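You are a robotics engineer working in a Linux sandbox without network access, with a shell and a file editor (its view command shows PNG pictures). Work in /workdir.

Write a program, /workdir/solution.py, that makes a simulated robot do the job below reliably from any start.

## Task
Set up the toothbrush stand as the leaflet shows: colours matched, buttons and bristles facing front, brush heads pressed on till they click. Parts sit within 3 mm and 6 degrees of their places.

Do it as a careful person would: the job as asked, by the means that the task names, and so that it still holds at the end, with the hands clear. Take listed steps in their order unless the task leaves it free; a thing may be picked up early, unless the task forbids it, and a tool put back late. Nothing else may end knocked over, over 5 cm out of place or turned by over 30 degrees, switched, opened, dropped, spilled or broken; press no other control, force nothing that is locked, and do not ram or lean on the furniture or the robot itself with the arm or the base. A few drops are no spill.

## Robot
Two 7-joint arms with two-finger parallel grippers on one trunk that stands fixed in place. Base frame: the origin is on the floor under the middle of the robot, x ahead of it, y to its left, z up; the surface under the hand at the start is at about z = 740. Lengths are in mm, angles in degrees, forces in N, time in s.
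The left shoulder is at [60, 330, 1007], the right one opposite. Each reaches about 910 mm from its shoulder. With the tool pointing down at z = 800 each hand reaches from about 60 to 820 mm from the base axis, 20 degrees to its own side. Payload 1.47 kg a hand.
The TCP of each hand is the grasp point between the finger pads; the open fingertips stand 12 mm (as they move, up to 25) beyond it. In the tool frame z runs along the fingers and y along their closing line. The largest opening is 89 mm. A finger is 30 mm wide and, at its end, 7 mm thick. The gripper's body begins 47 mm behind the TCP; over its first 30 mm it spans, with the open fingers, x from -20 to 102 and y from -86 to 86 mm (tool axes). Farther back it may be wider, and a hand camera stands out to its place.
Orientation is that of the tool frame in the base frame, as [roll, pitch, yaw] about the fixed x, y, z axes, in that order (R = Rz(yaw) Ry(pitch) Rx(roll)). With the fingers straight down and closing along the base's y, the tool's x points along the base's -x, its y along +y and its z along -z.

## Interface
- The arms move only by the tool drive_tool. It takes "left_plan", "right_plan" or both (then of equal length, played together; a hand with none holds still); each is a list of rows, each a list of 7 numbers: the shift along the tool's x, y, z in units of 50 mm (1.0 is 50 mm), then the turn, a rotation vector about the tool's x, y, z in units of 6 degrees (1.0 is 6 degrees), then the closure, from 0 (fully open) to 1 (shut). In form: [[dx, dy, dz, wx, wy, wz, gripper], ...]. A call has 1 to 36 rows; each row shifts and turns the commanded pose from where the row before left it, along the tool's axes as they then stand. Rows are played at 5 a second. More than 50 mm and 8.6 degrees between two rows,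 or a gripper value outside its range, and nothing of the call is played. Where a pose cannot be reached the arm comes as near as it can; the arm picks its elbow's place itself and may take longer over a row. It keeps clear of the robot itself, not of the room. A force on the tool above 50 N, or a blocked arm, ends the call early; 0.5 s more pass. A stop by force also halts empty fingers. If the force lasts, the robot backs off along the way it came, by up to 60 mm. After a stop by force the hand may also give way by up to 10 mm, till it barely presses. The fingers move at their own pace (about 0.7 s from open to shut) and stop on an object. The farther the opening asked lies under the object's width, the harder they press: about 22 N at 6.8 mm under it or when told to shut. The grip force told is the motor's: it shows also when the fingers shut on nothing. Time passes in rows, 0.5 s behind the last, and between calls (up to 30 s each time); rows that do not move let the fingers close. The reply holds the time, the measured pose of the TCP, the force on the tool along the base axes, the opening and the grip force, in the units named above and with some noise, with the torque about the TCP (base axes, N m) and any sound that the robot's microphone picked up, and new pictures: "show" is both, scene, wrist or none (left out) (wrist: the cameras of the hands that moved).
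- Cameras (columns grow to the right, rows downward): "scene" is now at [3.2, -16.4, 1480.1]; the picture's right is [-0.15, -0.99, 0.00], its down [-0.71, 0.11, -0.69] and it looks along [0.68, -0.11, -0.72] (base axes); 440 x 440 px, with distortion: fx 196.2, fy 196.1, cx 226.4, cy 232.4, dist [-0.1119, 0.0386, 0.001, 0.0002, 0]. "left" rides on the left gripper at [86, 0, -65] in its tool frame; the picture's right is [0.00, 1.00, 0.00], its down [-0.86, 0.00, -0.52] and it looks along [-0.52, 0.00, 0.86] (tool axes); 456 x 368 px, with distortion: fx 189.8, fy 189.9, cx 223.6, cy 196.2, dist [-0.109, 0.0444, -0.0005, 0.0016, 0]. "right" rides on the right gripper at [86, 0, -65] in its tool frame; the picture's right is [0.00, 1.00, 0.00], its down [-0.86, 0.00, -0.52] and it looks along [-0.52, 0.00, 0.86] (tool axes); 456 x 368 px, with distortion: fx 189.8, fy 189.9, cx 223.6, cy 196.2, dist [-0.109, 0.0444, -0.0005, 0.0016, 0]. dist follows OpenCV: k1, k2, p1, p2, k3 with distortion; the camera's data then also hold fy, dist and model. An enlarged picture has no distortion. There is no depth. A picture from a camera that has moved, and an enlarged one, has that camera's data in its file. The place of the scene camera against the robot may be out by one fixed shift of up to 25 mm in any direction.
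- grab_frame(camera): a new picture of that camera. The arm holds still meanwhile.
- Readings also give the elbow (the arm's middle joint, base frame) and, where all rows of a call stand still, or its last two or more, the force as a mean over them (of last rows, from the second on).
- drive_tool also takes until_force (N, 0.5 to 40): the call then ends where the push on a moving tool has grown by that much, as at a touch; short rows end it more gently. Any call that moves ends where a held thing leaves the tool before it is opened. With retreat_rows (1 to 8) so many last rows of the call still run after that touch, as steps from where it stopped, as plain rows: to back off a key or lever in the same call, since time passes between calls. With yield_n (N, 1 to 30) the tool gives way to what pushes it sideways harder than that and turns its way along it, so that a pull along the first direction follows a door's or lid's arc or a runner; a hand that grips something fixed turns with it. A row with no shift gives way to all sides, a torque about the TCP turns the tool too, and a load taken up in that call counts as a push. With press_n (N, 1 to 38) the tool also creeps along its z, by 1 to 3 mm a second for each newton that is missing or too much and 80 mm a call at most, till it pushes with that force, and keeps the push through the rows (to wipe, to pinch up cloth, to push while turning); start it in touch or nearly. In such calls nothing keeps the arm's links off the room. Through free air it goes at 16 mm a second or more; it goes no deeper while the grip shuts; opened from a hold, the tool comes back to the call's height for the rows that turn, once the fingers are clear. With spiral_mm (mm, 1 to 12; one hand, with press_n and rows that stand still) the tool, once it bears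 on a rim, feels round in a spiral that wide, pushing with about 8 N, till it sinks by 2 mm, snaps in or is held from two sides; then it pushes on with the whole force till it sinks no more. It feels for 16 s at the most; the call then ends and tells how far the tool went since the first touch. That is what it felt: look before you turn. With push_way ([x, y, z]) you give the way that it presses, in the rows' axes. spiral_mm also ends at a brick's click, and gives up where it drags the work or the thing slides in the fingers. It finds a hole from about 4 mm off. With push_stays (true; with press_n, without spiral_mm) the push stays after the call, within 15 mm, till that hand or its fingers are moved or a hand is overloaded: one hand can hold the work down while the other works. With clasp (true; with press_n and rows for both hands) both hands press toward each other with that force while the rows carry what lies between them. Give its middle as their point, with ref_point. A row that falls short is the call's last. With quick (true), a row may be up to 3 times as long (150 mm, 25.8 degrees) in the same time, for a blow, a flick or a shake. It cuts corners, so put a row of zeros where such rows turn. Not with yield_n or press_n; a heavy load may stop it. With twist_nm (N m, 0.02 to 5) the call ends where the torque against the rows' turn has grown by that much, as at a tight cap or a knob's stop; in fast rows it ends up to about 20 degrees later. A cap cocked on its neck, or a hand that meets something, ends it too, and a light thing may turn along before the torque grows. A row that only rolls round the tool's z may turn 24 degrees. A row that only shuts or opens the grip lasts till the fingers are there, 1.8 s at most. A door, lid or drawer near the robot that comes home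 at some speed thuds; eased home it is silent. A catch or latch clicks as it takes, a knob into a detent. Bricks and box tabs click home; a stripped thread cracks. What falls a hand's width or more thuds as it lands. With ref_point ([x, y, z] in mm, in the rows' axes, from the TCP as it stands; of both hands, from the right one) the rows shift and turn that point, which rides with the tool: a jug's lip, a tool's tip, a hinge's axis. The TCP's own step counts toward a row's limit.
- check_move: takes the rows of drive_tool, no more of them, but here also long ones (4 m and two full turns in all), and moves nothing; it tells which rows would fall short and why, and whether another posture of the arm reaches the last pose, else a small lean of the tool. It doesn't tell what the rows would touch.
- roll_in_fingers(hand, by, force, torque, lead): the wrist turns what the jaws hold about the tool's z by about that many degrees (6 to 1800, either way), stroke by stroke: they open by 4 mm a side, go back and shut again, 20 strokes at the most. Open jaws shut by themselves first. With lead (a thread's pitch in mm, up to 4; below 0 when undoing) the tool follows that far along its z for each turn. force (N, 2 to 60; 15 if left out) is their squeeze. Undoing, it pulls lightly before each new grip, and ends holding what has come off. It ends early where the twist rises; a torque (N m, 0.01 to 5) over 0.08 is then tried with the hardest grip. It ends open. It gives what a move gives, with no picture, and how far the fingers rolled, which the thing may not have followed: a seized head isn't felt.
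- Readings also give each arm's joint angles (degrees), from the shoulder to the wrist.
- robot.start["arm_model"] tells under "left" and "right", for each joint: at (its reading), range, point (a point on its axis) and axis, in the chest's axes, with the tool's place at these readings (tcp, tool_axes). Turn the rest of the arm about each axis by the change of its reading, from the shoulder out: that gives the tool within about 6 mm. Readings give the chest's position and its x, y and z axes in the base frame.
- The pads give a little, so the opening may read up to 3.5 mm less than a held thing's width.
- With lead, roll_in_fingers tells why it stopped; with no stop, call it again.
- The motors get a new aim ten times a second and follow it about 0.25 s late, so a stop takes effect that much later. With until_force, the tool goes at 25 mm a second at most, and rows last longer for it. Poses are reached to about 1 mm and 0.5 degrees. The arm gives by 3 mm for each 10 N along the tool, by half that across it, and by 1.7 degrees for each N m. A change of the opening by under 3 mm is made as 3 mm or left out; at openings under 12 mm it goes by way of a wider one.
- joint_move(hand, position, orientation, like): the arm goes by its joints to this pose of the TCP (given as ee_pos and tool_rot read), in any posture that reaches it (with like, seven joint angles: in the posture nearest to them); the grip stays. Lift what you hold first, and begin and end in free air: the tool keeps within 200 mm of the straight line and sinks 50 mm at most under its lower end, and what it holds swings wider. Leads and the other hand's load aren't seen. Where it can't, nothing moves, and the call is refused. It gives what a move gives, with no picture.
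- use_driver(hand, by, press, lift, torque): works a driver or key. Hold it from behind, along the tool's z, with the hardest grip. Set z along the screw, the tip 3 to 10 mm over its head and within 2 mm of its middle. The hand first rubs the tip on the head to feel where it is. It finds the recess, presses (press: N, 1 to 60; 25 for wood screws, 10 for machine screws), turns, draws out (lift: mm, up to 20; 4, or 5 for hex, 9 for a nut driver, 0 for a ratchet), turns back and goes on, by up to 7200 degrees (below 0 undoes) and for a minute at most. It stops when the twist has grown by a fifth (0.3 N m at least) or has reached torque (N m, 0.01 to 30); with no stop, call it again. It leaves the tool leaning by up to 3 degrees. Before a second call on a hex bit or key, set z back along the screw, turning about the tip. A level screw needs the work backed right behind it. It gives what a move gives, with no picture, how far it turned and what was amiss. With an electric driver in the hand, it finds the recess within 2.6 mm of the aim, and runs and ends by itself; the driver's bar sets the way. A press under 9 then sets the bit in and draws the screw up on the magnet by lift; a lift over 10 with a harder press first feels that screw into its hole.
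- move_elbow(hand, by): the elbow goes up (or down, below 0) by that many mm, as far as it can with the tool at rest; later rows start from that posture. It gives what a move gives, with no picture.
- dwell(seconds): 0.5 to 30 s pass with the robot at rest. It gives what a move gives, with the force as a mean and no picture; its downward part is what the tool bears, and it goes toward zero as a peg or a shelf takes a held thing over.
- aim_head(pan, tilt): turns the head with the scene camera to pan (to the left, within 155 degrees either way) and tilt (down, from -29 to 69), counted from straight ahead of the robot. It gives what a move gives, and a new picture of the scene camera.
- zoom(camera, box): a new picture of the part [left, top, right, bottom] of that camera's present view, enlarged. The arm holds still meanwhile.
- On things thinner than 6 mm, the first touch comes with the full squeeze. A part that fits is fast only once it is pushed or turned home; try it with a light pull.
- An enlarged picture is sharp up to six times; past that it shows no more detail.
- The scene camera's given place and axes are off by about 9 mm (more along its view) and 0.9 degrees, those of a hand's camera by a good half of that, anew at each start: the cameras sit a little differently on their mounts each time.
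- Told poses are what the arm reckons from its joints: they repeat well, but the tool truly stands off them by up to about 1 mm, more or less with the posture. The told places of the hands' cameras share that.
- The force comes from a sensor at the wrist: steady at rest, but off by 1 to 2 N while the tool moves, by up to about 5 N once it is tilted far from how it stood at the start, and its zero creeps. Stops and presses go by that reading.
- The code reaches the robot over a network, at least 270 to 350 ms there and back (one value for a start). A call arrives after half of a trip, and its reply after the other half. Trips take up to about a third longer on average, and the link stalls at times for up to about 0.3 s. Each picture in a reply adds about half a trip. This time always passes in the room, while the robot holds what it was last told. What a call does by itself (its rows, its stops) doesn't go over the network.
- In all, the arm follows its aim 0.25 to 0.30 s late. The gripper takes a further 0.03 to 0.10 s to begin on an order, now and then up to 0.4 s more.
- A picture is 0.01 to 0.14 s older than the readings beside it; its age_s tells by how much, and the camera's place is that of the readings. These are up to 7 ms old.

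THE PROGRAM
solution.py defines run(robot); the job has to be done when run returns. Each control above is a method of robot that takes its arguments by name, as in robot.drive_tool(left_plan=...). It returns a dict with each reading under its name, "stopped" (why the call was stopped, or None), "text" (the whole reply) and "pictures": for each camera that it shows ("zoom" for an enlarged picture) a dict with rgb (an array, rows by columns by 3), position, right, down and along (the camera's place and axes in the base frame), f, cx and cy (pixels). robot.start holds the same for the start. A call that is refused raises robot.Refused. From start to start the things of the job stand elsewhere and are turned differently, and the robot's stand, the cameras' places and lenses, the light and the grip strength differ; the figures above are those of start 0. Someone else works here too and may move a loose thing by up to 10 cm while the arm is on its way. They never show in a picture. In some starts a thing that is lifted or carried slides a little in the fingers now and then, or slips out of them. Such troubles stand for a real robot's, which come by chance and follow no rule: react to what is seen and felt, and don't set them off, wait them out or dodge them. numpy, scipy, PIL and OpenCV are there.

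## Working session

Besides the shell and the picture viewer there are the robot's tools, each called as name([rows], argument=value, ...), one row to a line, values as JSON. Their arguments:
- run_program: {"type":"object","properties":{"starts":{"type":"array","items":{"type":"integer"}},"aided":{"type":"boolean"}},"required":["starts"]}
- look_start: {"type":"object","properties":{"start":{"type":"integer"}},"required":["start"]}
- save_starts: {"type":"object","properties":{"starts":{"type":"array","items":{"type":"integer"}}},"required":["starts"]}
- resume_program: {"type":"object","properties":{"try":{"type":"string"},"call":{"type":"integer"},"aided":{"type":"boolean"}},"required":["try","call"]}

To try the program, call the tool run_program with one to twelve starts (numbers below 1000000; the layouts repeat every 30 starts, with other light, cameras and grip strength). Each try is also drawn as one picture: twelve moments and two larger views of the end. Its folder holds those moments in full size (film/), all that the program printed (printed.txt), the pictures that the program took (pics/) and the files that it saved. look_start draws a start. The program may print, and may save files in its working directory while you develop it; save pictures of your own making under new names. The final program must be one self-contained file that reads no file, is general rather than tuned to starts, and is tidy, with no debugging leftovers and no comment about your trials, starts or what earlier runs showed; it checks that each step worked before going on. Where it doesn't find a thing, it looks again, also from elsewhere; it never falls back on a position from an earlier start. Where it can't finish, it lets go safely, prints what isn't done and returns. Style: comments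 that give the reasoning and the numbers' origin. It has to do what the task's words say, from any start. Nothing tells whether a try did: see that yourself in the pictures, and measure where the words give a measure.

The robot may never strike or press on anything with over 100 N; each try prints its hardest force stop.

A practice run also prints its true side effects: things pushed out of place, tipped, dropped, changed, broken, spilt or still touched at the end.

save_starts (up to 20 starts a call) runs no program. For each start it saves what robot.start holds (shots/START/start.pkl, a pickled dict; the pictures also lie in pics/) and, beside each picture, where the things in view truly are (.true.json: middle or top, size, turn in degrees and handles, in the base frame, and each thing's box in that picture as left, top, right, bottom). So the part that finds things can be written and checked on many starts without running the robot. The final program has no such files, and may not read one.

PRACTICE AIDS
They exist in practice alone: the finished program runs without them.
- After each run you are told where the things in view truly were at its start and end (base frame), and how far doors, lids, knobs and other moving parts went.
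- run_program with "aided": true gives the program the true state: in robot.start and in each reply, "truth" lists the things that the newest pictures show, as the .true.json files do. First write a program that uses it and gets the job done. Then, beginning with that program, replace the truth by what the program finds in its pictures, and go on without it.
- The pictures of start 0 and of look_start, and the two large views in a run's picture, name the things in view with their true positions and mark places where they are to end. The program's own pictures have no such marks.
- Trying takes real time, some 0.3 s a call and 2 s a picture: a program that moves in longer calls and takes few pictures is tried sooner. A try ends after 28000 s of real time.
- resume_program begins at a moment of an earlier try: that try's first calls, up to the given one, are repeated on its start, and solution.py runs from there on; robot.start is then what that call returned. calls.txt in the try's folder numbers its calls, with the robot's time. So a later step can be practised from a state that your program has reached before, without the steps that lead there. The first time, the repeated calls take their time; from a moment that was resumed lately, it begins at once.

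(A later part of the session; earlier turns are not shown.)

```bash
cd /workdir && wc -l src/*.py dev/*.py && cat src/a_geom.py src/b_shapes.py src/c_arm.py
```

```text
   93 src/a_geom.py
  113 src/b_shapes.py
  172 src/c_arm.py
  252 src/d_vision.py
  226 src/e_parts.py
  149 src/f_scene.py
  117 src/g_find.py
  238 src/h_job.py
   48 dev/base0.py
   32 dev/cal0.py
   58 dev/cal1.py
   63 dev/cal2.py
   34 dev/lib.py
   20 dev/meas.py
   10 dev/rec.py
   19 dev/t1.py
   21 dev/t2.py
   14 dev/t3.py
   21 dev/tail_posture.py
   17 dev/tail_steps.py
   14 dev/tail_survey.py
    7 dev/truth.py
   31 dev/vis0.py
 1769 total
"""Sets up the toothbrush stand in the leaflet's order: drip pan; tube, timer and
beaker; handles; name rings; brush heads; hoods.

Each hand first calibrates its camera on the stand. Every part is then found by fitting
its outline to pictures, gripped, measured again in the fingers just over its place, set
in under a force limit and checked in a new picture. A part that is not where it was is
searched for, and one that has fallen over is stood up first.

Lengths are in mm, angles in degrees. Poses are 4x4 matrices. The stand's frame and each
part's frame have z up and x toward the back, so "facing front" is a yaw of zero.
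"""
import functools

import cv2
import numpy as np
from scipy.ndimage import gaussian_filter1d
from scipy.spatial import ConvexHull
from scipy.spatial.transform import Rotation

UP = np.array([0.0, 0.0, 1.0])


class Setback(Exception):
    """A step did not work; the part is looked for afresh and tried again."""


class Lost(Exception):
    """A part cannot be found."""


# ---------------------------------------------------------------- poses

def shift(x=0.0, y=0.0, z=0.0):
    pose = np.eye(4)
    pose[:3, 3] = x, y, z
    return pose


def turn(x=0.0, y=0.0, z=0.0):
    """The turn by a rotation vector in degrees."""
    pose = np.eye(4)
    pose[:3, :3] = Rotation.from_rotvec([x, y, z], degrees=True).as_matrix()
    return pose


def nudge(six):
    return shift(*six[:3]) @ turn(*six[3:])


def inverse(pose):
    return np.linalg.inv(pose)


def carry(pose, points):
    return np.asarray(points, float) @ pose[:3, :3].T + pose[:3, 3]


def rotation_of(pose):
    return Rotation.from_matrix(pose[:3, :3]).as_rotvec(degrees=True)


def placed_at(pose, point):
    out = pose.copy()
    out[:3, 3] = point
    return out


def yaw_of(pose):
    """The heading of the y axis, which stays level in upright parts and in grasps."""
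    return np.degrees(np.arctan2(-pose[0, 1], pose[1, 1]))


def lean_of(pose):
    return np.degrees(np.arccos(np.clip(pose[2, 2], -1, 1)))


def wrap(angle, period=360.0):
    return (angle + period / 2) % period - period / 2


def norm(vector):
    return np.linalg.norm(vector, axis=-1)


def ramp(value, low, high):
    return np.clip((value - low) / (high - low), 0, 1)


def facing(yaw, tilt=0.0):
    """A tool orientation with a level closing line. At yaw 0 the camera is on the robot's
    side; a positive tilt lowers the camera and points the fingers away from it."""
    return turn(z=yaw) @ turn(y=180 - tilt)


# ---------------------------------------------------------------- shapes

# Heights of the surfaces over the floor, and all sizes below, are measured in pictures.
TABLE, TRAY, PEDESTAL, STAND_TOP = 740.0, 744.0, 751.0, 781.0
HOLE_DEPTH = 18.0


class Piece:
    """A convex solid of one colour. Without a colour it has no outline worth seeking."""

    def __init__(self, colour, points):
        self.colour, self.points = colour, np.array(points, float)
        self.faces = np.unique(ConvexHull(self.points).equations.round(5), axis=0)
        self.middle = (self.points.min(0) + self.points.max(0)) / 2
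        self.radius = norm(self.points - self.middle).max()

    def entry(self, eye, rays):
        """Where each ray from the eye enters, in lengths of that ray; inf for a miss."""
        out = np.full(len(rays), np.inf)
        ahead = self.middle - eye
        near = (rays @ ahead) ** 2 > (ahead @ ahead - self.radius ** 2) * (rays ** 2).sum(1)
        if not near.any():
            return out
        rate = rays[near] @ self.faces[:, :3].T + 1e-12
        reach = -(self.faces[:, :3] @ eye + self.faces[:, 3]) / rate
        enter = np.where(rate < 0, reach, 0).max(1)
        leave = np.where(rate > 0, reach, np.inf).min(1)
        out[near] = np.where(enter < leave, enter, np.inf)
        return out

    def skin(self, pitch):
        """Points on the surface, about a pitch apart."""
        low, high = self.points.min(0), self.points.max(0)
        counts = np.ceil((high - low) / pitch).astype(int) + 1
        grid = np.stack(np.meshgrid(*map(np.linspace, low, high, counts)), -1).reshape(-1, 3)
        gaps = grid @ self.faces[:, :3].T + self.faces[:, 3]
        gap = gaps.max(1, keepdims=True)
        return (grid - gap * self.faces[gaps.argmax(1), :3])[np.abs(gap[:, 0]) < pitch / 2]


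def oval(z, depth, width, x=0.0, y=0.0):
    angles = np.linspace(0, 2 * np.pi, 40, endpoint=False)
    return np.c_[x + depth * np.cos(angles), y + width * np.sin(angles), np.full(40, z)]


def lathe(colour, *profile, x=0.0, y=0.0):
    """A round piece through (height, radius) pairs."""
    return Piece(colour, np.vstack([oval(z, r, r, x, y) for z, r in profile]))


def box(colour, xs, ys, zs):
    return Piece(colour, [(x, y, z) for x in xs for y in ys for z in zs])


HANDLE_HOLES = {"blue": 72.0, "pink": 0.0, "green": -72.0}       # y, on the line x = 0
TUBE_HOLE, TIMER_HOLE, BOSS = (64.0, 86.0), (64.0, 26.0), (64.0, -54.0)


def stand_top():
    """What is seen on the stand, as wafers laid on one another. The origin is the mouth of
    the pink hole."""
    pieces = [box("pale", (-30, 98), (-115, 115), (-0.1, 0))]
    for colour, y in HANDLE_HOLES.items():
        pieces += [lathe(colour, (0, 18.6), (0.02, 18.6), y=y),
                   lathe("pale", (0, 15.6), (0.04, 15.6), y=y)]
    for (x, y), r in ((TUBE_HOLE, 14.25), (TIMER_HOLE, 12.35)):
        pieces.append(lathe("any", (0, r), (0.02, r), x=x, y=y))
    return pieces + [lathe(None, (0, 23.5), (9, 23.5), x=BOSS[0], y=BOSS[1])]


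STAND_BODY = box(None, (-30, 98), (-115, 115), (TABLE - STAND_TOP, -0.2))
LEAFLET = box(None, (155, 300), (-240, 240), (TABLE - STAND_TOP, 260))


def pan_shape():
    return [box("teal", (0, 60), (-95, 95), (0, 12.5)), box("teal", (-22, 0), (-9, 9), (0, 14))]


def tube_shape():
    body = np.vstack([oval(18, 14, 14), oval(55, 11, 16.3), oval(90, 6.5, 18.4), oval(125, 0.5, 20.5)])
    return [Piece("pale", body), lathe("red", (0, 13.75), (18, 13.75))]


def timer_shape():
    return [lathe("purple", (64, 11.9), (84.5, 11.9), (86, 10.4)),
            lathe("purple", (0, 10.4), (1.5, 11.9), (21, 11.9)), lathe(None, (21, 11), (64, 11))]


def beaker_shape():
    return [lathe("orange", (0, 28), (73, 24.3), (75, 22.7))]


def handle_shape(colour):
    return [lathe(colour, (0, 12), (2, 13), (105, 13), (130, 9.5)),
            box("pale", (-14, -11), (-5.7, 5.7), (45, 100)),
            lathe("pale", (130, 4), (135, 4)), lathe("any", (135, 2.2), (152, 2.2), (154, 1.5))]


def ring_shape(colour):
    return [lathe(colour, (0, 9.4), (4.5, 9.4), (5, 8.9))]


def head_shape():
    tufts = [box(colour, (-11.5, -2.2), (-4.7, 4.7), zs) for colour, zs in
             (("pale", (52, 58.3)), ("any", (58.3, 64.7)), ("pale", (64.7, 71)))]
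    return [lathe("pale", (0, 7), (20, 6.2), (38, 3)), lathe("pale", (38, 3), (50, 2.7)),
            box("pale", (-2.2, 2.3), (-5.5, 5.5), (49, 72))] + tufts


def hood_shape(colour):
    return [box(colour, (-9.25, 9.25), (-8.15, 8.15), (0, 25))]


# ---------------------------------------------------------------- arms

FULL_OPENING = 88.7
CAMERA_PLACE = (86.0, 0.0, -65.0)                    # in the tool frame, as specified


def finger_reach(opening):
    """How far the fingertips stand beyond the TCP: they swing on 55 mm links, from the
    specified 12 mm when open to 25 mm at an opening of 18 mm."""
    return np.sqrt(55.0 ** 2 - (opening / 2 - 9.0) ** 2) - 30.0


def finger_pieces(opening):
    """Both fingers: 30 mm wide, 7 mm thick at the tip and 14 mm from just behind it."""
    inner, tip = opening / 2, finger_reach(opening)
    section = [(inner, tip), (inner + 7, tip), (inner + 14, tip - 9), (inner + 14, -47), (inner, -47)]
    return [Piece(None, [(x, side * y, z) for x in (-15, 15) for y, z in section]) for side in (-1, 1)]


# The rest of the hand, as the other hand's camera shows it: palm, camera, the box across
# from it, and wrist.
HAND = [Piece(None, [(i * x, j * y, z) for i in (-1, 1) for j in (-1, 1)
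                     for x, y, z in ((20, 52, -47), (38, 55, -160))]),
        box(None, (70, 108), (-17, 17), (-105, -60)), box(None, (30, 85), (-8, 8), (-130, -85)),
        box(None, (-58, -30), (-16, 16), (-127, -75)), lathe(None, (-160, 42), (-220, 75), (-320, 85))]


@functools.lru_cache
def hand_pieces(opening):
    """The whole hand, with the links that swing out from the knuckles as it opens."""
    knuckle, elbow = finger_reach(opening) - 38, 54 + 0.37 * opening
    section = [(opening / 2 + 14, knuckle), (elbow, knuckle - 27), (elbow, -78), (opening / 2, -78)]
    links = [Piece(None, [(x, side * y, z) for x in (-15, 15) for y, z in section]) for side in (-1, 1)]
    return finger_pieces(opening) + links + HAND


class Arm:
    def __init__(self, robot, side):
        self.robot, self.side = robot, side
        self.sign = 1 if side == "left" else -1
        self.shoulder = np.array([60.0, 330.0 * self.sign, 1007.0])
        self.park = shift(350, 450 * self.sign, 1080) @ facing(60 * self.sign)
        self.lens = robot.start["pictures"][side]
        self.mount = np.eye(4)        # the true camera in the frame of the told one
        self.stand = None             # the stand's pose as this arm reckons it
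        self.closure = 0.0
        self.load = self.held = None  # the part in the fingers and its pose in the tool frame
        self.heard = ""
        self.read(robot.start)
        self.aim = self.tool.copy()   # our estimate of the commanded pose

    def read(self, reply):
        self.tool = shift(*reply[self.side + "_ee_pos"])
        angles = reply[self.side + "_tool_rot"]
        self.tool[:3, :3] = Rotation.from_euler("xyz", angles, degrees=True).as_matrix()
        self.opening = reply[self.side + "_gripper_width"]
        self.force = np.array(reply[self.side + "_force"])
        self.joints = np.array(reply[self.side + "_joint angles"])

    def stretch(self, pose):
        """Shoulder-to-wrist distance that a tool pose needs at least. By the arm model the
        wrist lies 247 mm behind the TCP and 76 mm off its axis; 649 mm is a straight arm."""
        x, y, z = carry(inverse(pose), self.shoulder)
        return np.hypot(np.hypot(x, y) - 76, z + 247)

    def roll(self, pose):
        """The camera's angle about the tool's axis, counted from the shoulder's side. The
        last joint cannot take the camera under the forearm, which is at 0 and 360; a
        lowered elbow gives some room below 0."""
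        x, y, _ = carry(inverse(pose), self.shoulder)
        return (self.sign * np.degrees(np.arctan2(y, x)) + 25) % 360 - 25

    def strain(self, pose):
        """Zero for a pose well within reach, rising toward the limits, and inf beyond."""
        stretch, roll = self.stretch(pose), self.roll(pose)
        if not 215 < stretch < 632 or not -5 < roll < 325:
            return np.inf
        return 2 * ramp(stretch, 590, 632) + 2 * ramp(abs(roll - 160), 130, 165)

    def path(self, start, goal, step):
        """Poses along a straight line, turning the way round that the last joint allows."""
        spin = wrap(yaw_of(goal) - yaw_of(start))
        rest = rotation_of(inverse(turn(z=spin) @ start) @ goal)

        def at(share, spin):
            point = start[:3, 3] + share * (goal[:3, 3] - start[:3, 3])
            return placed_at(turn(z=share * spin) @ start @ turn(*share * rest), point)

        if abs(spin) > 25:
            rolls = np.unwrap([self.roll(at(s, spin)) for s in np.linspace(0, 1, 13)], period=360)
            spin += 360 * self.sign * round((self.roll(goal) - rolls[-1]) / 360)
        length = norm(goal[:3, 3] - start[:3, 3])
        count = int(np.ceil(max(length / step, (abs(spin) + norm(rest)) / 8, 1)))
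        return [at(k / count, spin) for k in range(1, count + 1)]

    def rows(self, poses, start):
        rows = []
        for pose in poses:
            change = inverse(start) @ pose
            rows.append([*change[:3, 3] / 50, *rotation_of(change) / 6, self.closure])
            start = pose
        return [[float(value) for value in row] for row in rows]

    def drive(self, rows, **options):
        reply = self.robot.drive_tool(**{self.side + "_plan": rows}, **options)
        self.read(reply)
        self.heard += "".join(line for line in reply["text"].split("\n") if "heard" in line)
        return reply["stopped"]

    def poses(self, goals, step):
        poses = [self.aim]
        for goal in goals:
            poses += self.path(poses[-1], goal, step)
        return poses

    def can_follow(self, *goals):
        poses = self.poses(goals, 40.0)
        poses = poses[::-(len(poses) // 35 + 1)][::-1]
        reply = self.robot.check_move(**{self.side + "_plan": self.rows(poses, self.aim)})
        return "fall short" not in reply["text"]

    def move(self, *goals, step=40.0, trust=0.4, **options):
        """Goes through the goals at so many mm a row and returns why it was stopped, if it
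        was. The arm settles up to 1 mm off its command, differently each time, so only the
        share `trust` of a miss is taken into our estimate of the command."""
        poses = self.poses(goals, step)
        for first in range(0, len(poses) - 1, 36):
            stopped = self.drive(self.rows(poses[first + 1:first + 37], poses[first]), **options)
            if stopped:
                self.aim = self.tool.copy()
                return stopped
        miss = inverse(poses[-1]) @ self.tool
        if norm(miss[:3, 3]) > 8 or norm(rotation_of(miss)) > 5:
            self.aim = self.tool.copy()
            return "the arm fell short"
        self.aim = poses[-1] @ shift(*trust * miss[:3, 3]) @ turn(*min(trust, 0.3) * rotation_of(miss))
        return None

    def straighten(self):
        """At the parking place, takes the posture with the elbow up and the last joint on
        the side of its limit that roll() assumes. The arm's own choice drifts from it."""
        angles = Rotation.from_matrix(self.park[:3, :3]).as_euler("xyz", degrees=True)
        self.read(self.robot.joint_move(hand=self.side, position=self.park[:3, 3].tolist(),
                                        orientation=angles.tolist(), like=[5, -38, -22, 130, -12, 85, -130]))
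        self.aim = self.tool.copy()

    def grip(self, opening):
        self.closure = float(np.clip(1 - opening / FULL_OPENING, 0, 1))
        self.drive([[0.0] * 6 + [self.closure]] * 2)

    def look(self, points=None, margin=0.0):
        """An enlarged picture of the points with a margin in mm, or of the whole field."""
        lens = self.lens
        size = np.array(lens["rgb"].shape[1::-1], float)
        low, high = np.zeros(2), size
        if points is not None:
            camera = self.tool @ shift(*CAMERA_PLACE) @ turn(y=-31.2) @ turn(z=90) @ self.mount
            seen = carry(inverse(camera), points)
            depth = np.maximum(seen[:, 2:], 30)
            flat = np.vstack([(seen[:, :2] - margin) / depth, (seen[:, :2] + margin) / depth])
            flat = np.clip(flat, -1.4, 1.4)
            square = (flat ** 2).sum(1, keepdims=True)
            bent = flat * (1 + lens["dist"][0] * square + lens["dist"][1] * square ** 2)
            pixels = bent * lens["f"] + [lens["cx"], lens["cy"]]
            # Past six times, an enlargement shows no more detail.
            half = np.clip(np.ptp(pixels, axis=0) / 2, size / 12, size / 2)
            middle = np.clip((pixels.min(0) + pixels.max(0)) / 2, half, size - half)
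            low, high = np.maximum(middle - half, 0), np.minimum(middle + half, size)
        reply = self.robot.zoom(camera=self.side, box=[float(v) for v in (*low, *high)])
        return View(reply["pictures"]["zoom"], self)
```

```bash
cd /workdir && cat src/d_vision.py src/e_parts.py
```

```text
# ---------------------------------------------------------------- vision

# Each colour's hue, the half width of its hues, and the saturation at which it begins to
# count. The trays (hue 27, saturation to 0.55) and the table (to 0.2) fit none of them.
COLOURS = {"pink": (348, 18, 0.2), "blue": (222, 18, 0.2), "green": (105, 32, 0.2),
           "teal": (164, 22, 0.2), "purple": (295, 30, 0.2), "orange": (21, 8, 0.6),
           "red": (5, 12, 0.4)}


def sample(image, pixels):
    pixels = np.asarray(pixels, np.float32)
    flat = pixels.reshape(-1, 1, 2)
    # cv2.remap takes under 32768 rows at a time.
    out = [cv2.remap(image, flat[k:k + 30000], None, cv2.INTER_LINEAR, borderMode=cv2.BORDER_REPLICATE)
           for k in range(0, len(flat), 30000)]
    return np.concatenate(out).reshape(pixels.shape[:-1] + image.shape[2:])


class View:
    """A picture of a hand's camera, with the place it was taken from."""

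    def __init__(self, picture, arm):
        self.arm, self.tool, self.fingers = arm, arm.tool.copy(), finger_pieces(arm.opening)
        self.f, self.centre = picture["f"], np.array([picture["cx"], picture["cy"]])
        u, _, vt = np.linalg.svd(np.array([picture[k] for k in ("right", "down", "along")]).T)
        self.told = shift(*picture["position"])
        self.told[:3, :3] = u @ vt
        self.rgb = cv2.GaussianBlur(picture["rgb"].astype(np.float32) / 255, (0, 0), 0.8)
        self.size = np.array(self.rgb.shape[1::-1])
        self.tone = np.log(self.rgb + 0.1)       # so that edges count alike in light and shade
        self.hsv = cv2.cvtColor(self.rgb, cv2.COLOR_RGB2HSV)
        self.maps = {}

    @property
    def camera(self):
        return self.told @ self.arm.mount

    def likeness(self, colour):
        """For each pixel, from 0 to 1, how much it looks like the colour."""
        if colour not in self.maps:
            hue, saturation, value = np.moveaxis(self.hsv, 2, 0)
            if colour == "any":
                like = np.full_like(hue, 0.5)
            elif colour == "pale":       # white plastic, in light or shade
                like = ramp(saturation, 0.5, 0.35) * ramp(value, 0.1, 0.2)
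            elif colour == "bright":     # lit white: much more blue light than table or tray
                blue = self.rgb[..., 2]
                like = self.likeness("pale") * ramp(blue / np.median(blue), 1.1, 1.5)
            else:
                middle, spread, least = COLOURS[colour]
                like = ramp(np.abs(wrap(hue - middle)), spread + 8, spread) * ramp(saturation, least, least + 0.12)
                like *= ramp(value, 0.05, 0.1)
            self.maps[colour] = like.astype(np.float32)
        return self.maps[colour]

    def pixels(self, points, pose=None):
        """Where points appear; pose takes them to the camera, by default from the base."""
        seen = carry(inverse(self.camera) if pose is None else pose, points)
        return seen[..., :2] / np.maximum(seen[..., 2:], 1) * self.f + self.centre

    def shows(self, pixels, border=3):
        return ((pixels > border) & (pixels < self.size - 1 - border)).all(-1)

    def hidden(self, points, others):
        """Whether the fingers or other things lie between the camera and the points."""
        out = np.zeros(len(points), bool)
        for pieces, pose in [(self.fingers, self.tool)] + list(others):
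            local = inverse(pose)
            eye = carry(local, self.camera[:3, 3])
            rays = carry(local, points) - eye
            for piece in pieces:
                out |= piece.entry(eye, rays) < 0.995
        return out

    def contrast(self, pixels, step, colours):
        """How well an outline at these pixels parts its colours from what is a step beyond."""
        inner, outer = pixels - step, pixels + step
        strength = norm(sample(self.tone, inner) - sample(self.tone, outer))
        return strength / (strength + 0.15) * self.colour_fit(inner, outer, colours)

    def colour_fit(self, inner, outer, colours):
        out = np.zeros(inner.shape[:-1])
        for colour in set(colours):
            like, own = self.likeness(colour), colours == colour
            if colour == "pale":         # the table is pale too, but darker
                same = ramp((sample(self.tone, inner[own]) - sample(self.tone, outer[own]))[..., 2], 0.1, 0)
            else:
                same = sample(like, outer[own])
            out[own] = (0.1 + 0.9 * sample(like, inner[own])) * (1 - 0.6 * same)
        return out


class Outline:
    """The points of a shape that make its visible edges in a view, with the edges' outward
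    normals in the picture, their colours and the pixels per mm there."""

    def __init__(self, pieces, pose, view, others=(), pitch=1.5):
        local = inverse(view.camera) @ pose
        pieces = [piece for piece in pieces if piece.colour]
        points, normals, colours = [np.zeros((0, 3))], [np.zeros((0, 2))], []
        for piece in pieces:
            if carry(local, piece.points)[:, 2].min() < 10:
                continue
            flat = view.pixels(piece.points, local).astype(np.float32)
            loop = cv2.convexHull(flat, returnPoints=False)[:, 0]
            loop = np.append(loop, loop[0])
            sides = np.diff(flat[loop], axis=0)
            run = np.append(0, np.cumsum(norm(sides)))
            gap = max(3.0, pitch * view.f / carry(local, piece.middle)[2])
            at = np.arange(gap / 2, run[-1], gap)
            side = sides[np.searchsorted(run, at) - 1]
            points.append(np.stack([np.interp(at, run, axis) for axis in piece.points[loop].T], 1))
            normals.append(side[:, ::-1] * [1, -1] / norm(side)[:, None])
            colours += [piece.colour] * len(at)
        points, normals, colours = np.vstack(points), np.vstack(normals), np.array(colours, object)

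        # An edge shows unless, just outside it, the shape is nearer or has the same colour.
        depth = carry(local, points)[:, 2]
        eye = inverse(local)[:3, 3]
        rays = points + 0.4 * normals @ local[:2, :3] - eye
        entries = np.array([piece.entry(eye, rays) for piece in pieces])
        beyond = np.array([piece.colour for piece in pieces], object)[entries.argmin(0)]
        first = entries.min(0)
        keep = np.isinf(first) | ((first > 1 - 1.0 / depth) & (beyond != colours))
        self.whole = keep.sum()
        keep &= view.shows(view.pixels(points, local))
        keep &= ~view.hidden(carry(pose, points + 0.8 * normals @ local[:2, :3]), others)
        self.points, self.normals, self.colours = points[keep], normals[keep], colours[keep]
        self.scale = view.f / depth[keep]
        self.local, self.view = local, view

    def edges(self, reach):
        """The four likeliest edges within reach of each point: offsets in mm and scores."""
        view, count = self.view, len(self.points)
        span = np.ceil(min(reach * self.scale.max(), 60) + 3)
        steps = np.arange(-span, span + 0.1, 0.5)
        pixels = view.pixels(self.points, self.local)[:, None]
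        normals = self.normals[:, None]
        line = pixels + steps[:, None] * normals
        tangent = normals[..., ::-1] * [1, -1]
        # Edges lie where the light itself, not its logarithm, changes fastest.
        profile = sum(sample(view.rgb, line + k * tangent) for k in (-1.5, 0, 1.5)) / 3
        slope = norm(gaussian_filter1d(profile, 1.6, axis=1, order=1, mode="nearest"))
        before, here, after = slope[:, :-2], slope[:, 1:-1], slope[:, 2:]
        peaks = (here > before) & (here >= after) & view.shows(line[:, 1:-1], 1)
        score = peaks * view.contrast(line[:, 1:-1], 2.5 * normals, self.colours)
        score *= here / (here + 0.004)
        offset = steps[1:-1] + 0.25 * (before - after) / np.minimum(before - 2 * here + after, -1e-9)
        best = np.arange(count)[:, None], np.argsort(-score, axis=1)[:, :4]
        return np.where(peaks, offset, 0)[best] / self.scale[:, None], score[best]


def adjust(pieces, views, place, spreads, reach, others=(), pitch=1.5):
    """Finds the parameters for which the shape's outline lies on the pictures' edges.
    place(parameters, view) is the shape's pose as that view's camera has it; the spreads
    say how far each parameter may be from zero. Edges first attract from `reach` mm away,
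    then from ever nearer. Also returns the share of the outline that has found an edge."""
    spreads = np.array(spreads, float)
    values = np.zeros(len(spreads))
    found = 0.0
    for pull in np.geomspace(reach, 0.35, max(2, int(np.log2(reach / 0.35) + 1.5))):
        slopes, offsets, scores, blurs, whole = [], [], [], [], 0
        for view in views:
            outline = Outline(pieces, place(values, view), view, others, pitch)
            whole += outline.whole
            if len(outline.points) < 4:
                continue
            to_camera = inverse(view.camera)
            start = view.pixels(outline.points, outline.local)
            moved = [view.pixels(outline.points, to_camera @ place(values + 0.01 * unit, view)) - start
                     for unit in np.eye(len(values))]
            slopes.append((np.array(moved) * outline.normals).sum(-1).T / 0.01 / outline.scale[:, None])
            offset, score = outline.edges(2.5 * pull)
            offsets.append(offset)
            scores.append(score)
            blurs.append(0.6 / outline.scale)
        if not slopes:
            return values, 0.0
        slope, offset, score, blur = map(np.concatenate, (slopes, offsets, scores, blurs))
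        change = np.zeros(len(values))
        width = np.hypot(pull, blur)
        for _ in range(6):
            share = score * np.exp(-0.5 * ((offset - (slope @ change)[:, None]) / width[:, None]) ** 2)
            total = share.sum(1)
            target = (share * offset).sum(1) / (total + 1e-9)
            weight = total / (total + 0.1) / width ** 2
            change = np.linalg.solve((slope.T * weight) @ slope + np.diag(spreads ** -2.0),
                                     (slope.T * weight) @ target - values / spreads ** 2)
        values = values + change
        near = np.abs(offset - (slope @ change)[:, None]) < 1.5 * width[:, None]
        found = ramp((score * near).max(1), 0.06, 0.2).sum() / max(len(score), 0.25 * whole, 15)
    return values, found


def fit(pieces, pose, views, spreads, reach, others=(), about=None):
    """The pose near a guess that fits the views, and how well. The spreads are along and
    about the axes of the frame `about`, by default level ones through the shape's origin."""
    about = shift(*pose[:3, 3]) if about is None else about
    rest = inverse(about) @ pose
    values, found = adjust(pieces, views, lambda six, _: about @ nudge(six) @ rest, spreads, reach, others)
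    return about @ nudge(values) @ rest, found


def match(pieces, pose, offsets, views, slack, others=()):
    """How well the outline fits the views, to within `slack` mm, at each offset from a pose."""
    total, count, whole = np.zeros(len(offsets)), 0, 0
    for view in views:
        outline = Outline(pieces, pose, view, others, pitch=2 * slack)
        whole += outline.whole
        if len(outline.points):
            pixels = view.pixels(carry(pose, outline.points)[:, None] + offsets)
            step = (outline.normals * np.maximum(slack * outline.scale, 1.5)[:, None])[:, None]
            total += (view.contrast(pixels, step, outline.colours) * view.shows(pixels)).sum(0)
            count += len(pixels)
    return total / max(count, 0.4 * whole, 1)


def level_grid(xs, ys, pitch):
    xs, ys = (np.arange(low, high + pitch / 2, pitch) for low, high in (xs, ys))
    return np.stack(np.meshgrid(xs, ys, [0.0]), -1).reshape(-1, 3)


def showing(colour, points, views, others):
    """Whether points have a colour in at least half of the views that see them."""
    votes = np.array([view.shows(pixels) & (sample(view.likeness(colour), pixels) > 0.3)
                      for view in views for pixels in [view.pixels(points)]])
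    some = np.flatnonzero(votes.any(0))
    seen = np.array([view.shows(view.pixels(points[some])) & ~view.hidden(points[some], others) for view in views])
    return some[(votes[:, some] & seen).sum(0) >= np.maximum(seen.sum(0) / 2, 1)]


def search(pieces, keys, rests, places, views, others=(), slack=2.0):
    """Candidate poses of a shape, best first. Each resting pose is tried at each of the
    level places where its key points, (colour, point) pairs, show their colours."""
    results, by_height = [], {}
    for rest in rests:
        x, y, z = carry(rest, keys[0][1])
        if round(z) not in by_height:
            by_height[round(z)] = places[showing(keys[0][0], places + z * UP, views, others)]
        left = by_height[round(z)] - [x, y, 0]
        for colour, point in keys[1:]:
            if len(left):
                left = left[showing(colour, left + carry(rest, point), views, others)]
        # The outline hardly changes within a cell, so it is worked out once for each.
        cells, index = np.unique(np.round(left / 50), axis=0, return_inverse=True)
        for k in range(len(cells)):
            group = left[index.ravel() == k]
            middle = group.mean(0)
            scores = match(pieces, shift(*middle) @ rest, group - middle, views, slack, others)
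            results.append((scores.max(), shift(*group[scores.argmax()]) @ rest))
    return [pose for _, pose in sorted(results, key=lambda result: -result[0])]

# ---------------------------------------------------------------- parts

class Part:
    """A part's shape, how it is gripped, where it belongs and where it was last seen."""

    keys = ()            # (colour, point) pairs that show in any picture of the part
    period = 360         # the turn after which it looks the same; 0 for a round part
    lookalikes = ()      # turns after which its outline is nearly the same
    rests = ()           # when it lies: (roll about its axis, rise of that axis) pairs
    contact = (0, 0, 0)  # where the fingers take it
    bite = 10.0          # how far the fingertips reach past that point
    width = 0.0          # what the opening reads when it is held
    leeway = 14.0        # how much wider the fingers open to go round it
    grips = {}           # the tool's headings relative to it, each with a cost
    way = -UP            # the direction in which it goes home, in the stand's frame
    travel = HOLE_DEPTH  # how far it goes from the first possible touch
    push = 4.0           # the force at which that move ends
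    socketed = False     # on its tray, a socket may hide its foot
    side = 1             # the side of the stand on which to look for it first

    def __init__(self, name, pieces, home, base=None, host=None):
        self.name, self.pieces = name, pieces
        self.home = home         # in the stand's frame
        self.base = base         # the part that must be in place before it
        self.host = host         # the part that it goes over
        self.pose = None
        self.sure = False        # it was at that pose when last looked at
        self.faced = False       # its heading is settled
        self.done = False
        self.upset = False       # it has fallen, so it may be either way up
        self.points = np.vstack([piece.points for piece in pieces])
        self.cloud = np.vstack([piece.skin(4.0) for piece in pieces])
        self.height = self.points[:, 2].max()
        self.middle = (self.points.min(0) + self.points.max(0)) / 2

    def headings(self, step):
        return np.arange(0, self.period or 1, step)

    def standing(self, step=20):
        """Upright poses over the origin, on a surface at height zero."""
        return [turn(z=yaw) for yaw in self.headings(step)]

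    def fallen(self):
        """The other poses in which it can come to rest. Longer parts need finer turns."""
        step = 360 / np.ceil(np.pi * self.height / 8)
        poses = [turn(z=yaw) @ turn(y=90 - rise) @ turn(z=roll)
                 for roll, rise in self.rests for yaw in np.arange(0, 360, step)]
        return [self.grounded(pose) for pose in poses]

    def grounded(self, pose):
        """The pose moved so that the middle is over the origin and the lowest point at zero."""
        x, y, _ = carry(pose, self.middle)
        return shift(-x, -y, -carry(pose, self.points)[:, 2].min()) @ pose

    def face(self, views, others):
        """Settles the heading, where fitting alone could stop at a wrong one. Returns False
        if the views do not tell."""
        poses = [fit(self.pieces, self.pose @ turn(z=yaw), views, (2, 2, 1, 0.1, 0.1, 15), 2, others)[0]
                 for yaw in self.lookalikes]
        self.pose = max(poses, key=lambda pose: match(self.pieces, pose, np.zeros((1, 3)), views, 0.5, others)[0],
                        default=self.pose)
        return True

    def end_up(self, views, others):
        """Settles what the outline leaves open about which end is the top."""
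        return True

    def flip(self):
        self.pose = self.pose @ shift(z=self.height) @ turn(x=180)

    def patch(self, view, points, normal, others):
        """The pixels of those surface points that face the camera and are not hidden."""
        points, normal = carry(self.pose, points), self.pose[:3, :3] @ normal
        sight = view.camera[:3, 3] - points
        pixels = view.pixels(points)
        return pixels[(sight @ normal > 0.3 * norm(sight)) & view.shows(pixels) & ~view.hidden(points, others)]


ANY_GRIP = {yaw: 0.0 for yaw in range(0, 360, 15)}


class Pan(Part):
    keys = (("teal", (30, 60, 5)), ("teal", (30, -60, 5)))
    contact, bite, width = (-17.5, 0, 8), 5.5, 18.1      # the tab; the fingers clear the wall
    grips = {0: 0.0, 180: 3.0}
    way, travel, push = np.array([1.0, 0.0, 0.0]), 60.0, 6.0
    side = -1

    def standing(self, step=4):
        return super().standing(step)


class Tube(Part):
    keys = (("red", (0, 0, 14)), ("pale", (0, 0, 110)))
    period, rests, socketed, side = 180, ((0, -7),), True, -1
    contact, width, leeway = (0, 0, 96), 12.0, 24.0
    grips = {90: 0.0, 270: 0.0}                          # flat faces, which fixes its heading

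    def face(self, views, others):
        """The label is on the front only; its print makes that face uneven in tone."""
        ys, zs = (grid.ravel() for grid in np.meshgrid(np.arange(-9, 9.1), np.arange(50, 95.1)))
        votes = []
        for side in (-1, 1):
            points = np.c_[side * np.interp(zs, (55, 90), (10.5, 6.2)), ys, zs]
            for view in views:
                pixels = self.patch(view, points, np.array([side, 0, 0.12]), others)
                if len(pixels) > 0.7 * len(points):
                    tone = view.tone[..., 1]
                    print_share = np.mean(sample(cv2.GaussianBlur(tone, (0, 0), 4) - tone, pixels) > 0.06)
                    votes.append(-side * np.clip(print_share - 0.06, -0.06, 0.1))
        if sum(votes) < -0.03 or (sum(votes) < 0 and not self.faced):
            self.pose = self.pose @ turn(z=180)
        return abs(sum(votes)) > 0.03


class Timer(Part):
    keys = (("purple", (0, 0, 76)), ("purple", (0, 0, 16)))
    period, rests, socketed, side = 0, ((0, 0),), True, -1
    contact, bite, width = (0, 0, 76), 9.0, 23.8
    grips = ANY_GRIP

    def end_up(self, views, others):
        """The reddish sand is in the lower bulb."""
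        redness = 0.0
        for view in views:
            for z, sign in ((26, 1), (60, -1)):
                tone = sample(view.tone, view.pixels(carry(self.pose, oval(z, 2, 2)))).mean(0)
                redness += sign * (tone[0] - tone[1])
        if redness < 0:
            self.flip()
        return True


class Beaker(Part):
    keys = (("orange", (0, 0, 20)), ("orange", (0, 0, 60)))
    period, rests, side = 0, ((0, -3),), -1
    contact, width, leeway = (0, 0, 55), 51.0, 18.0
    grips = ANY_GRIP
    travel = 9.0

    def fallen(self):
        return super().fallen() + [self.grounded(turn(x=180))]


class Handle(Part):
    rests, socketed = ((0, 0),), True
    contact, width = (0, 0, 101), 26.0                   # the palm then clears the shaft
    # Within 35 degrees of front or back the pads miss the button. From the front, the
    # camera can check the heading in the hand.
    grips = {side + yaw: side / 120 + abs(yaw) / 60 for side in (0, 180) for yaw in range(-30, 31, 10)}

    def __init__(self, colour):
        home = shift(0, HANDLE_HOLES[colour], -HOLE_DEPTH)
        super().__init__(colour + " handle", handle_shape(colour), home)
        self.keys = ((colour, (0, 0, 115)), (colour, (0, 0, 25)))

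    def standing(self, step=90):
        return super().standing(step)

    def face(self, views, others):
        """Turns the pose to where the white panel is, or else to the side not yet seen."""
        angles = np.arange(0, 360, 5)
        total, count = np.zeros(len(angles)), np.zeros(len(angles))
        for k, angle in enumerate(angles):
            normal = turn(z=angle)[:3, :3] @ [-1, 0, 0]
            for view in views:
                pixels = self.patch(view, 13.5 * normal + np.outer(np.arange(50, 78, 3), UP), normal, others)
                if len(pixels):
                    total[k] += (1 - sample(view.likeness(self.pieces[0].colour), pixels)).sum()
                    count[k] += len(pixels)
        white = gaussian_filter1d((total + 0.3) / (count + 1), 3, mode="wrap")
        if white.max() > 0.55 or not self.faced:
            self.pose = self.pose @ turn(z=angles[white.argmax()])
        return white.max() > 0.55


class Ring(Part):
    period = 0
    contact, bite, width, leeway = (0, 0, 2.5), 2.5, 17.3, 16.0
    grips = ANY_GRIP
    travel, push = 24.0, 3.0

    def __init__(self, colour, handle):
        super().__init__(colour + " name ring", ring_shape(colour), handle.home @ shift(z=130), handle, handle)
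        self.keys = ((colour, (6.8, 0, 5)), (colour, (-6.8, 0, 5)))

    def fallen(self):
        return [self.grounded(turn(z=yaw) @ turn(y=lean)) for yaw in range(0, 360, 30) for lean in (35, 90)]


class Head(Part):
    keys = (("bright", (0, 0, 69)), ("pale", (0, 0, 15)))
    lookalikes = range(0, 360, 45)
    rests = ((0, -3), (90, -1), (180, 3), (270, -1))
    contact, bite, width = (-2, 0, 60), 12.0, 10.8       # across the plate, which fixes its heading
    grips = {180: 0.0, 0: 2.0}       # from the back, the white head shows against the table
    travel, push = 19.0, 3.0

    def __init__(self, colour, ring):
        super().__init__(colour + " handle's brush head", head_shape(), ring.home @ shift(z=5), ring, ring.host)


class Hood(Part):
    period, lookalikes, rests = 180, (0, 90), ((0, 0), (90, 0))
    contact, bite, width = (0, 0, 16), 8.0, 16.3
    grips = {180: 0.0, 0: 0.5, 90: 1.0, 270: 1.0}
    travel, push = 23.0, 3.0

    def __init__(self, colour, head):
        super().__init__(colour + " hood", hood_shape(colour), head.home @ shift(-4.5, 0, 48.5), head, head)
        self.keys = ((colour, (0, 0, 12)),)


def all_parts():
    """In the leaflet's order. Of each three, the one farthest from the left arm comes first."""
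    parts = [Pan("drip pan", pan_shape(), shift(-30, 0, 746.3 - STAND_TOP)),
             Tube("paste tube", tube_shape(), shift(*TUBE_HOLE, -HOLE_DEPTH)),
             Timer("sand timer", timer_shape(), shift(*TIMER_HOLE, -HOLE_DEPTH)),
             Beaker("beaker", beaker_shape(), shift(*BOSS))]
    colours = ("green", "pink", "blue")
    parts += [Handle(colour) for colour in colours]
    for kind in (Ring, Head, Hood):
        parts += [kind(colour, base) for colour, base in zip(colours, parts[-3:])]
    return parts
```

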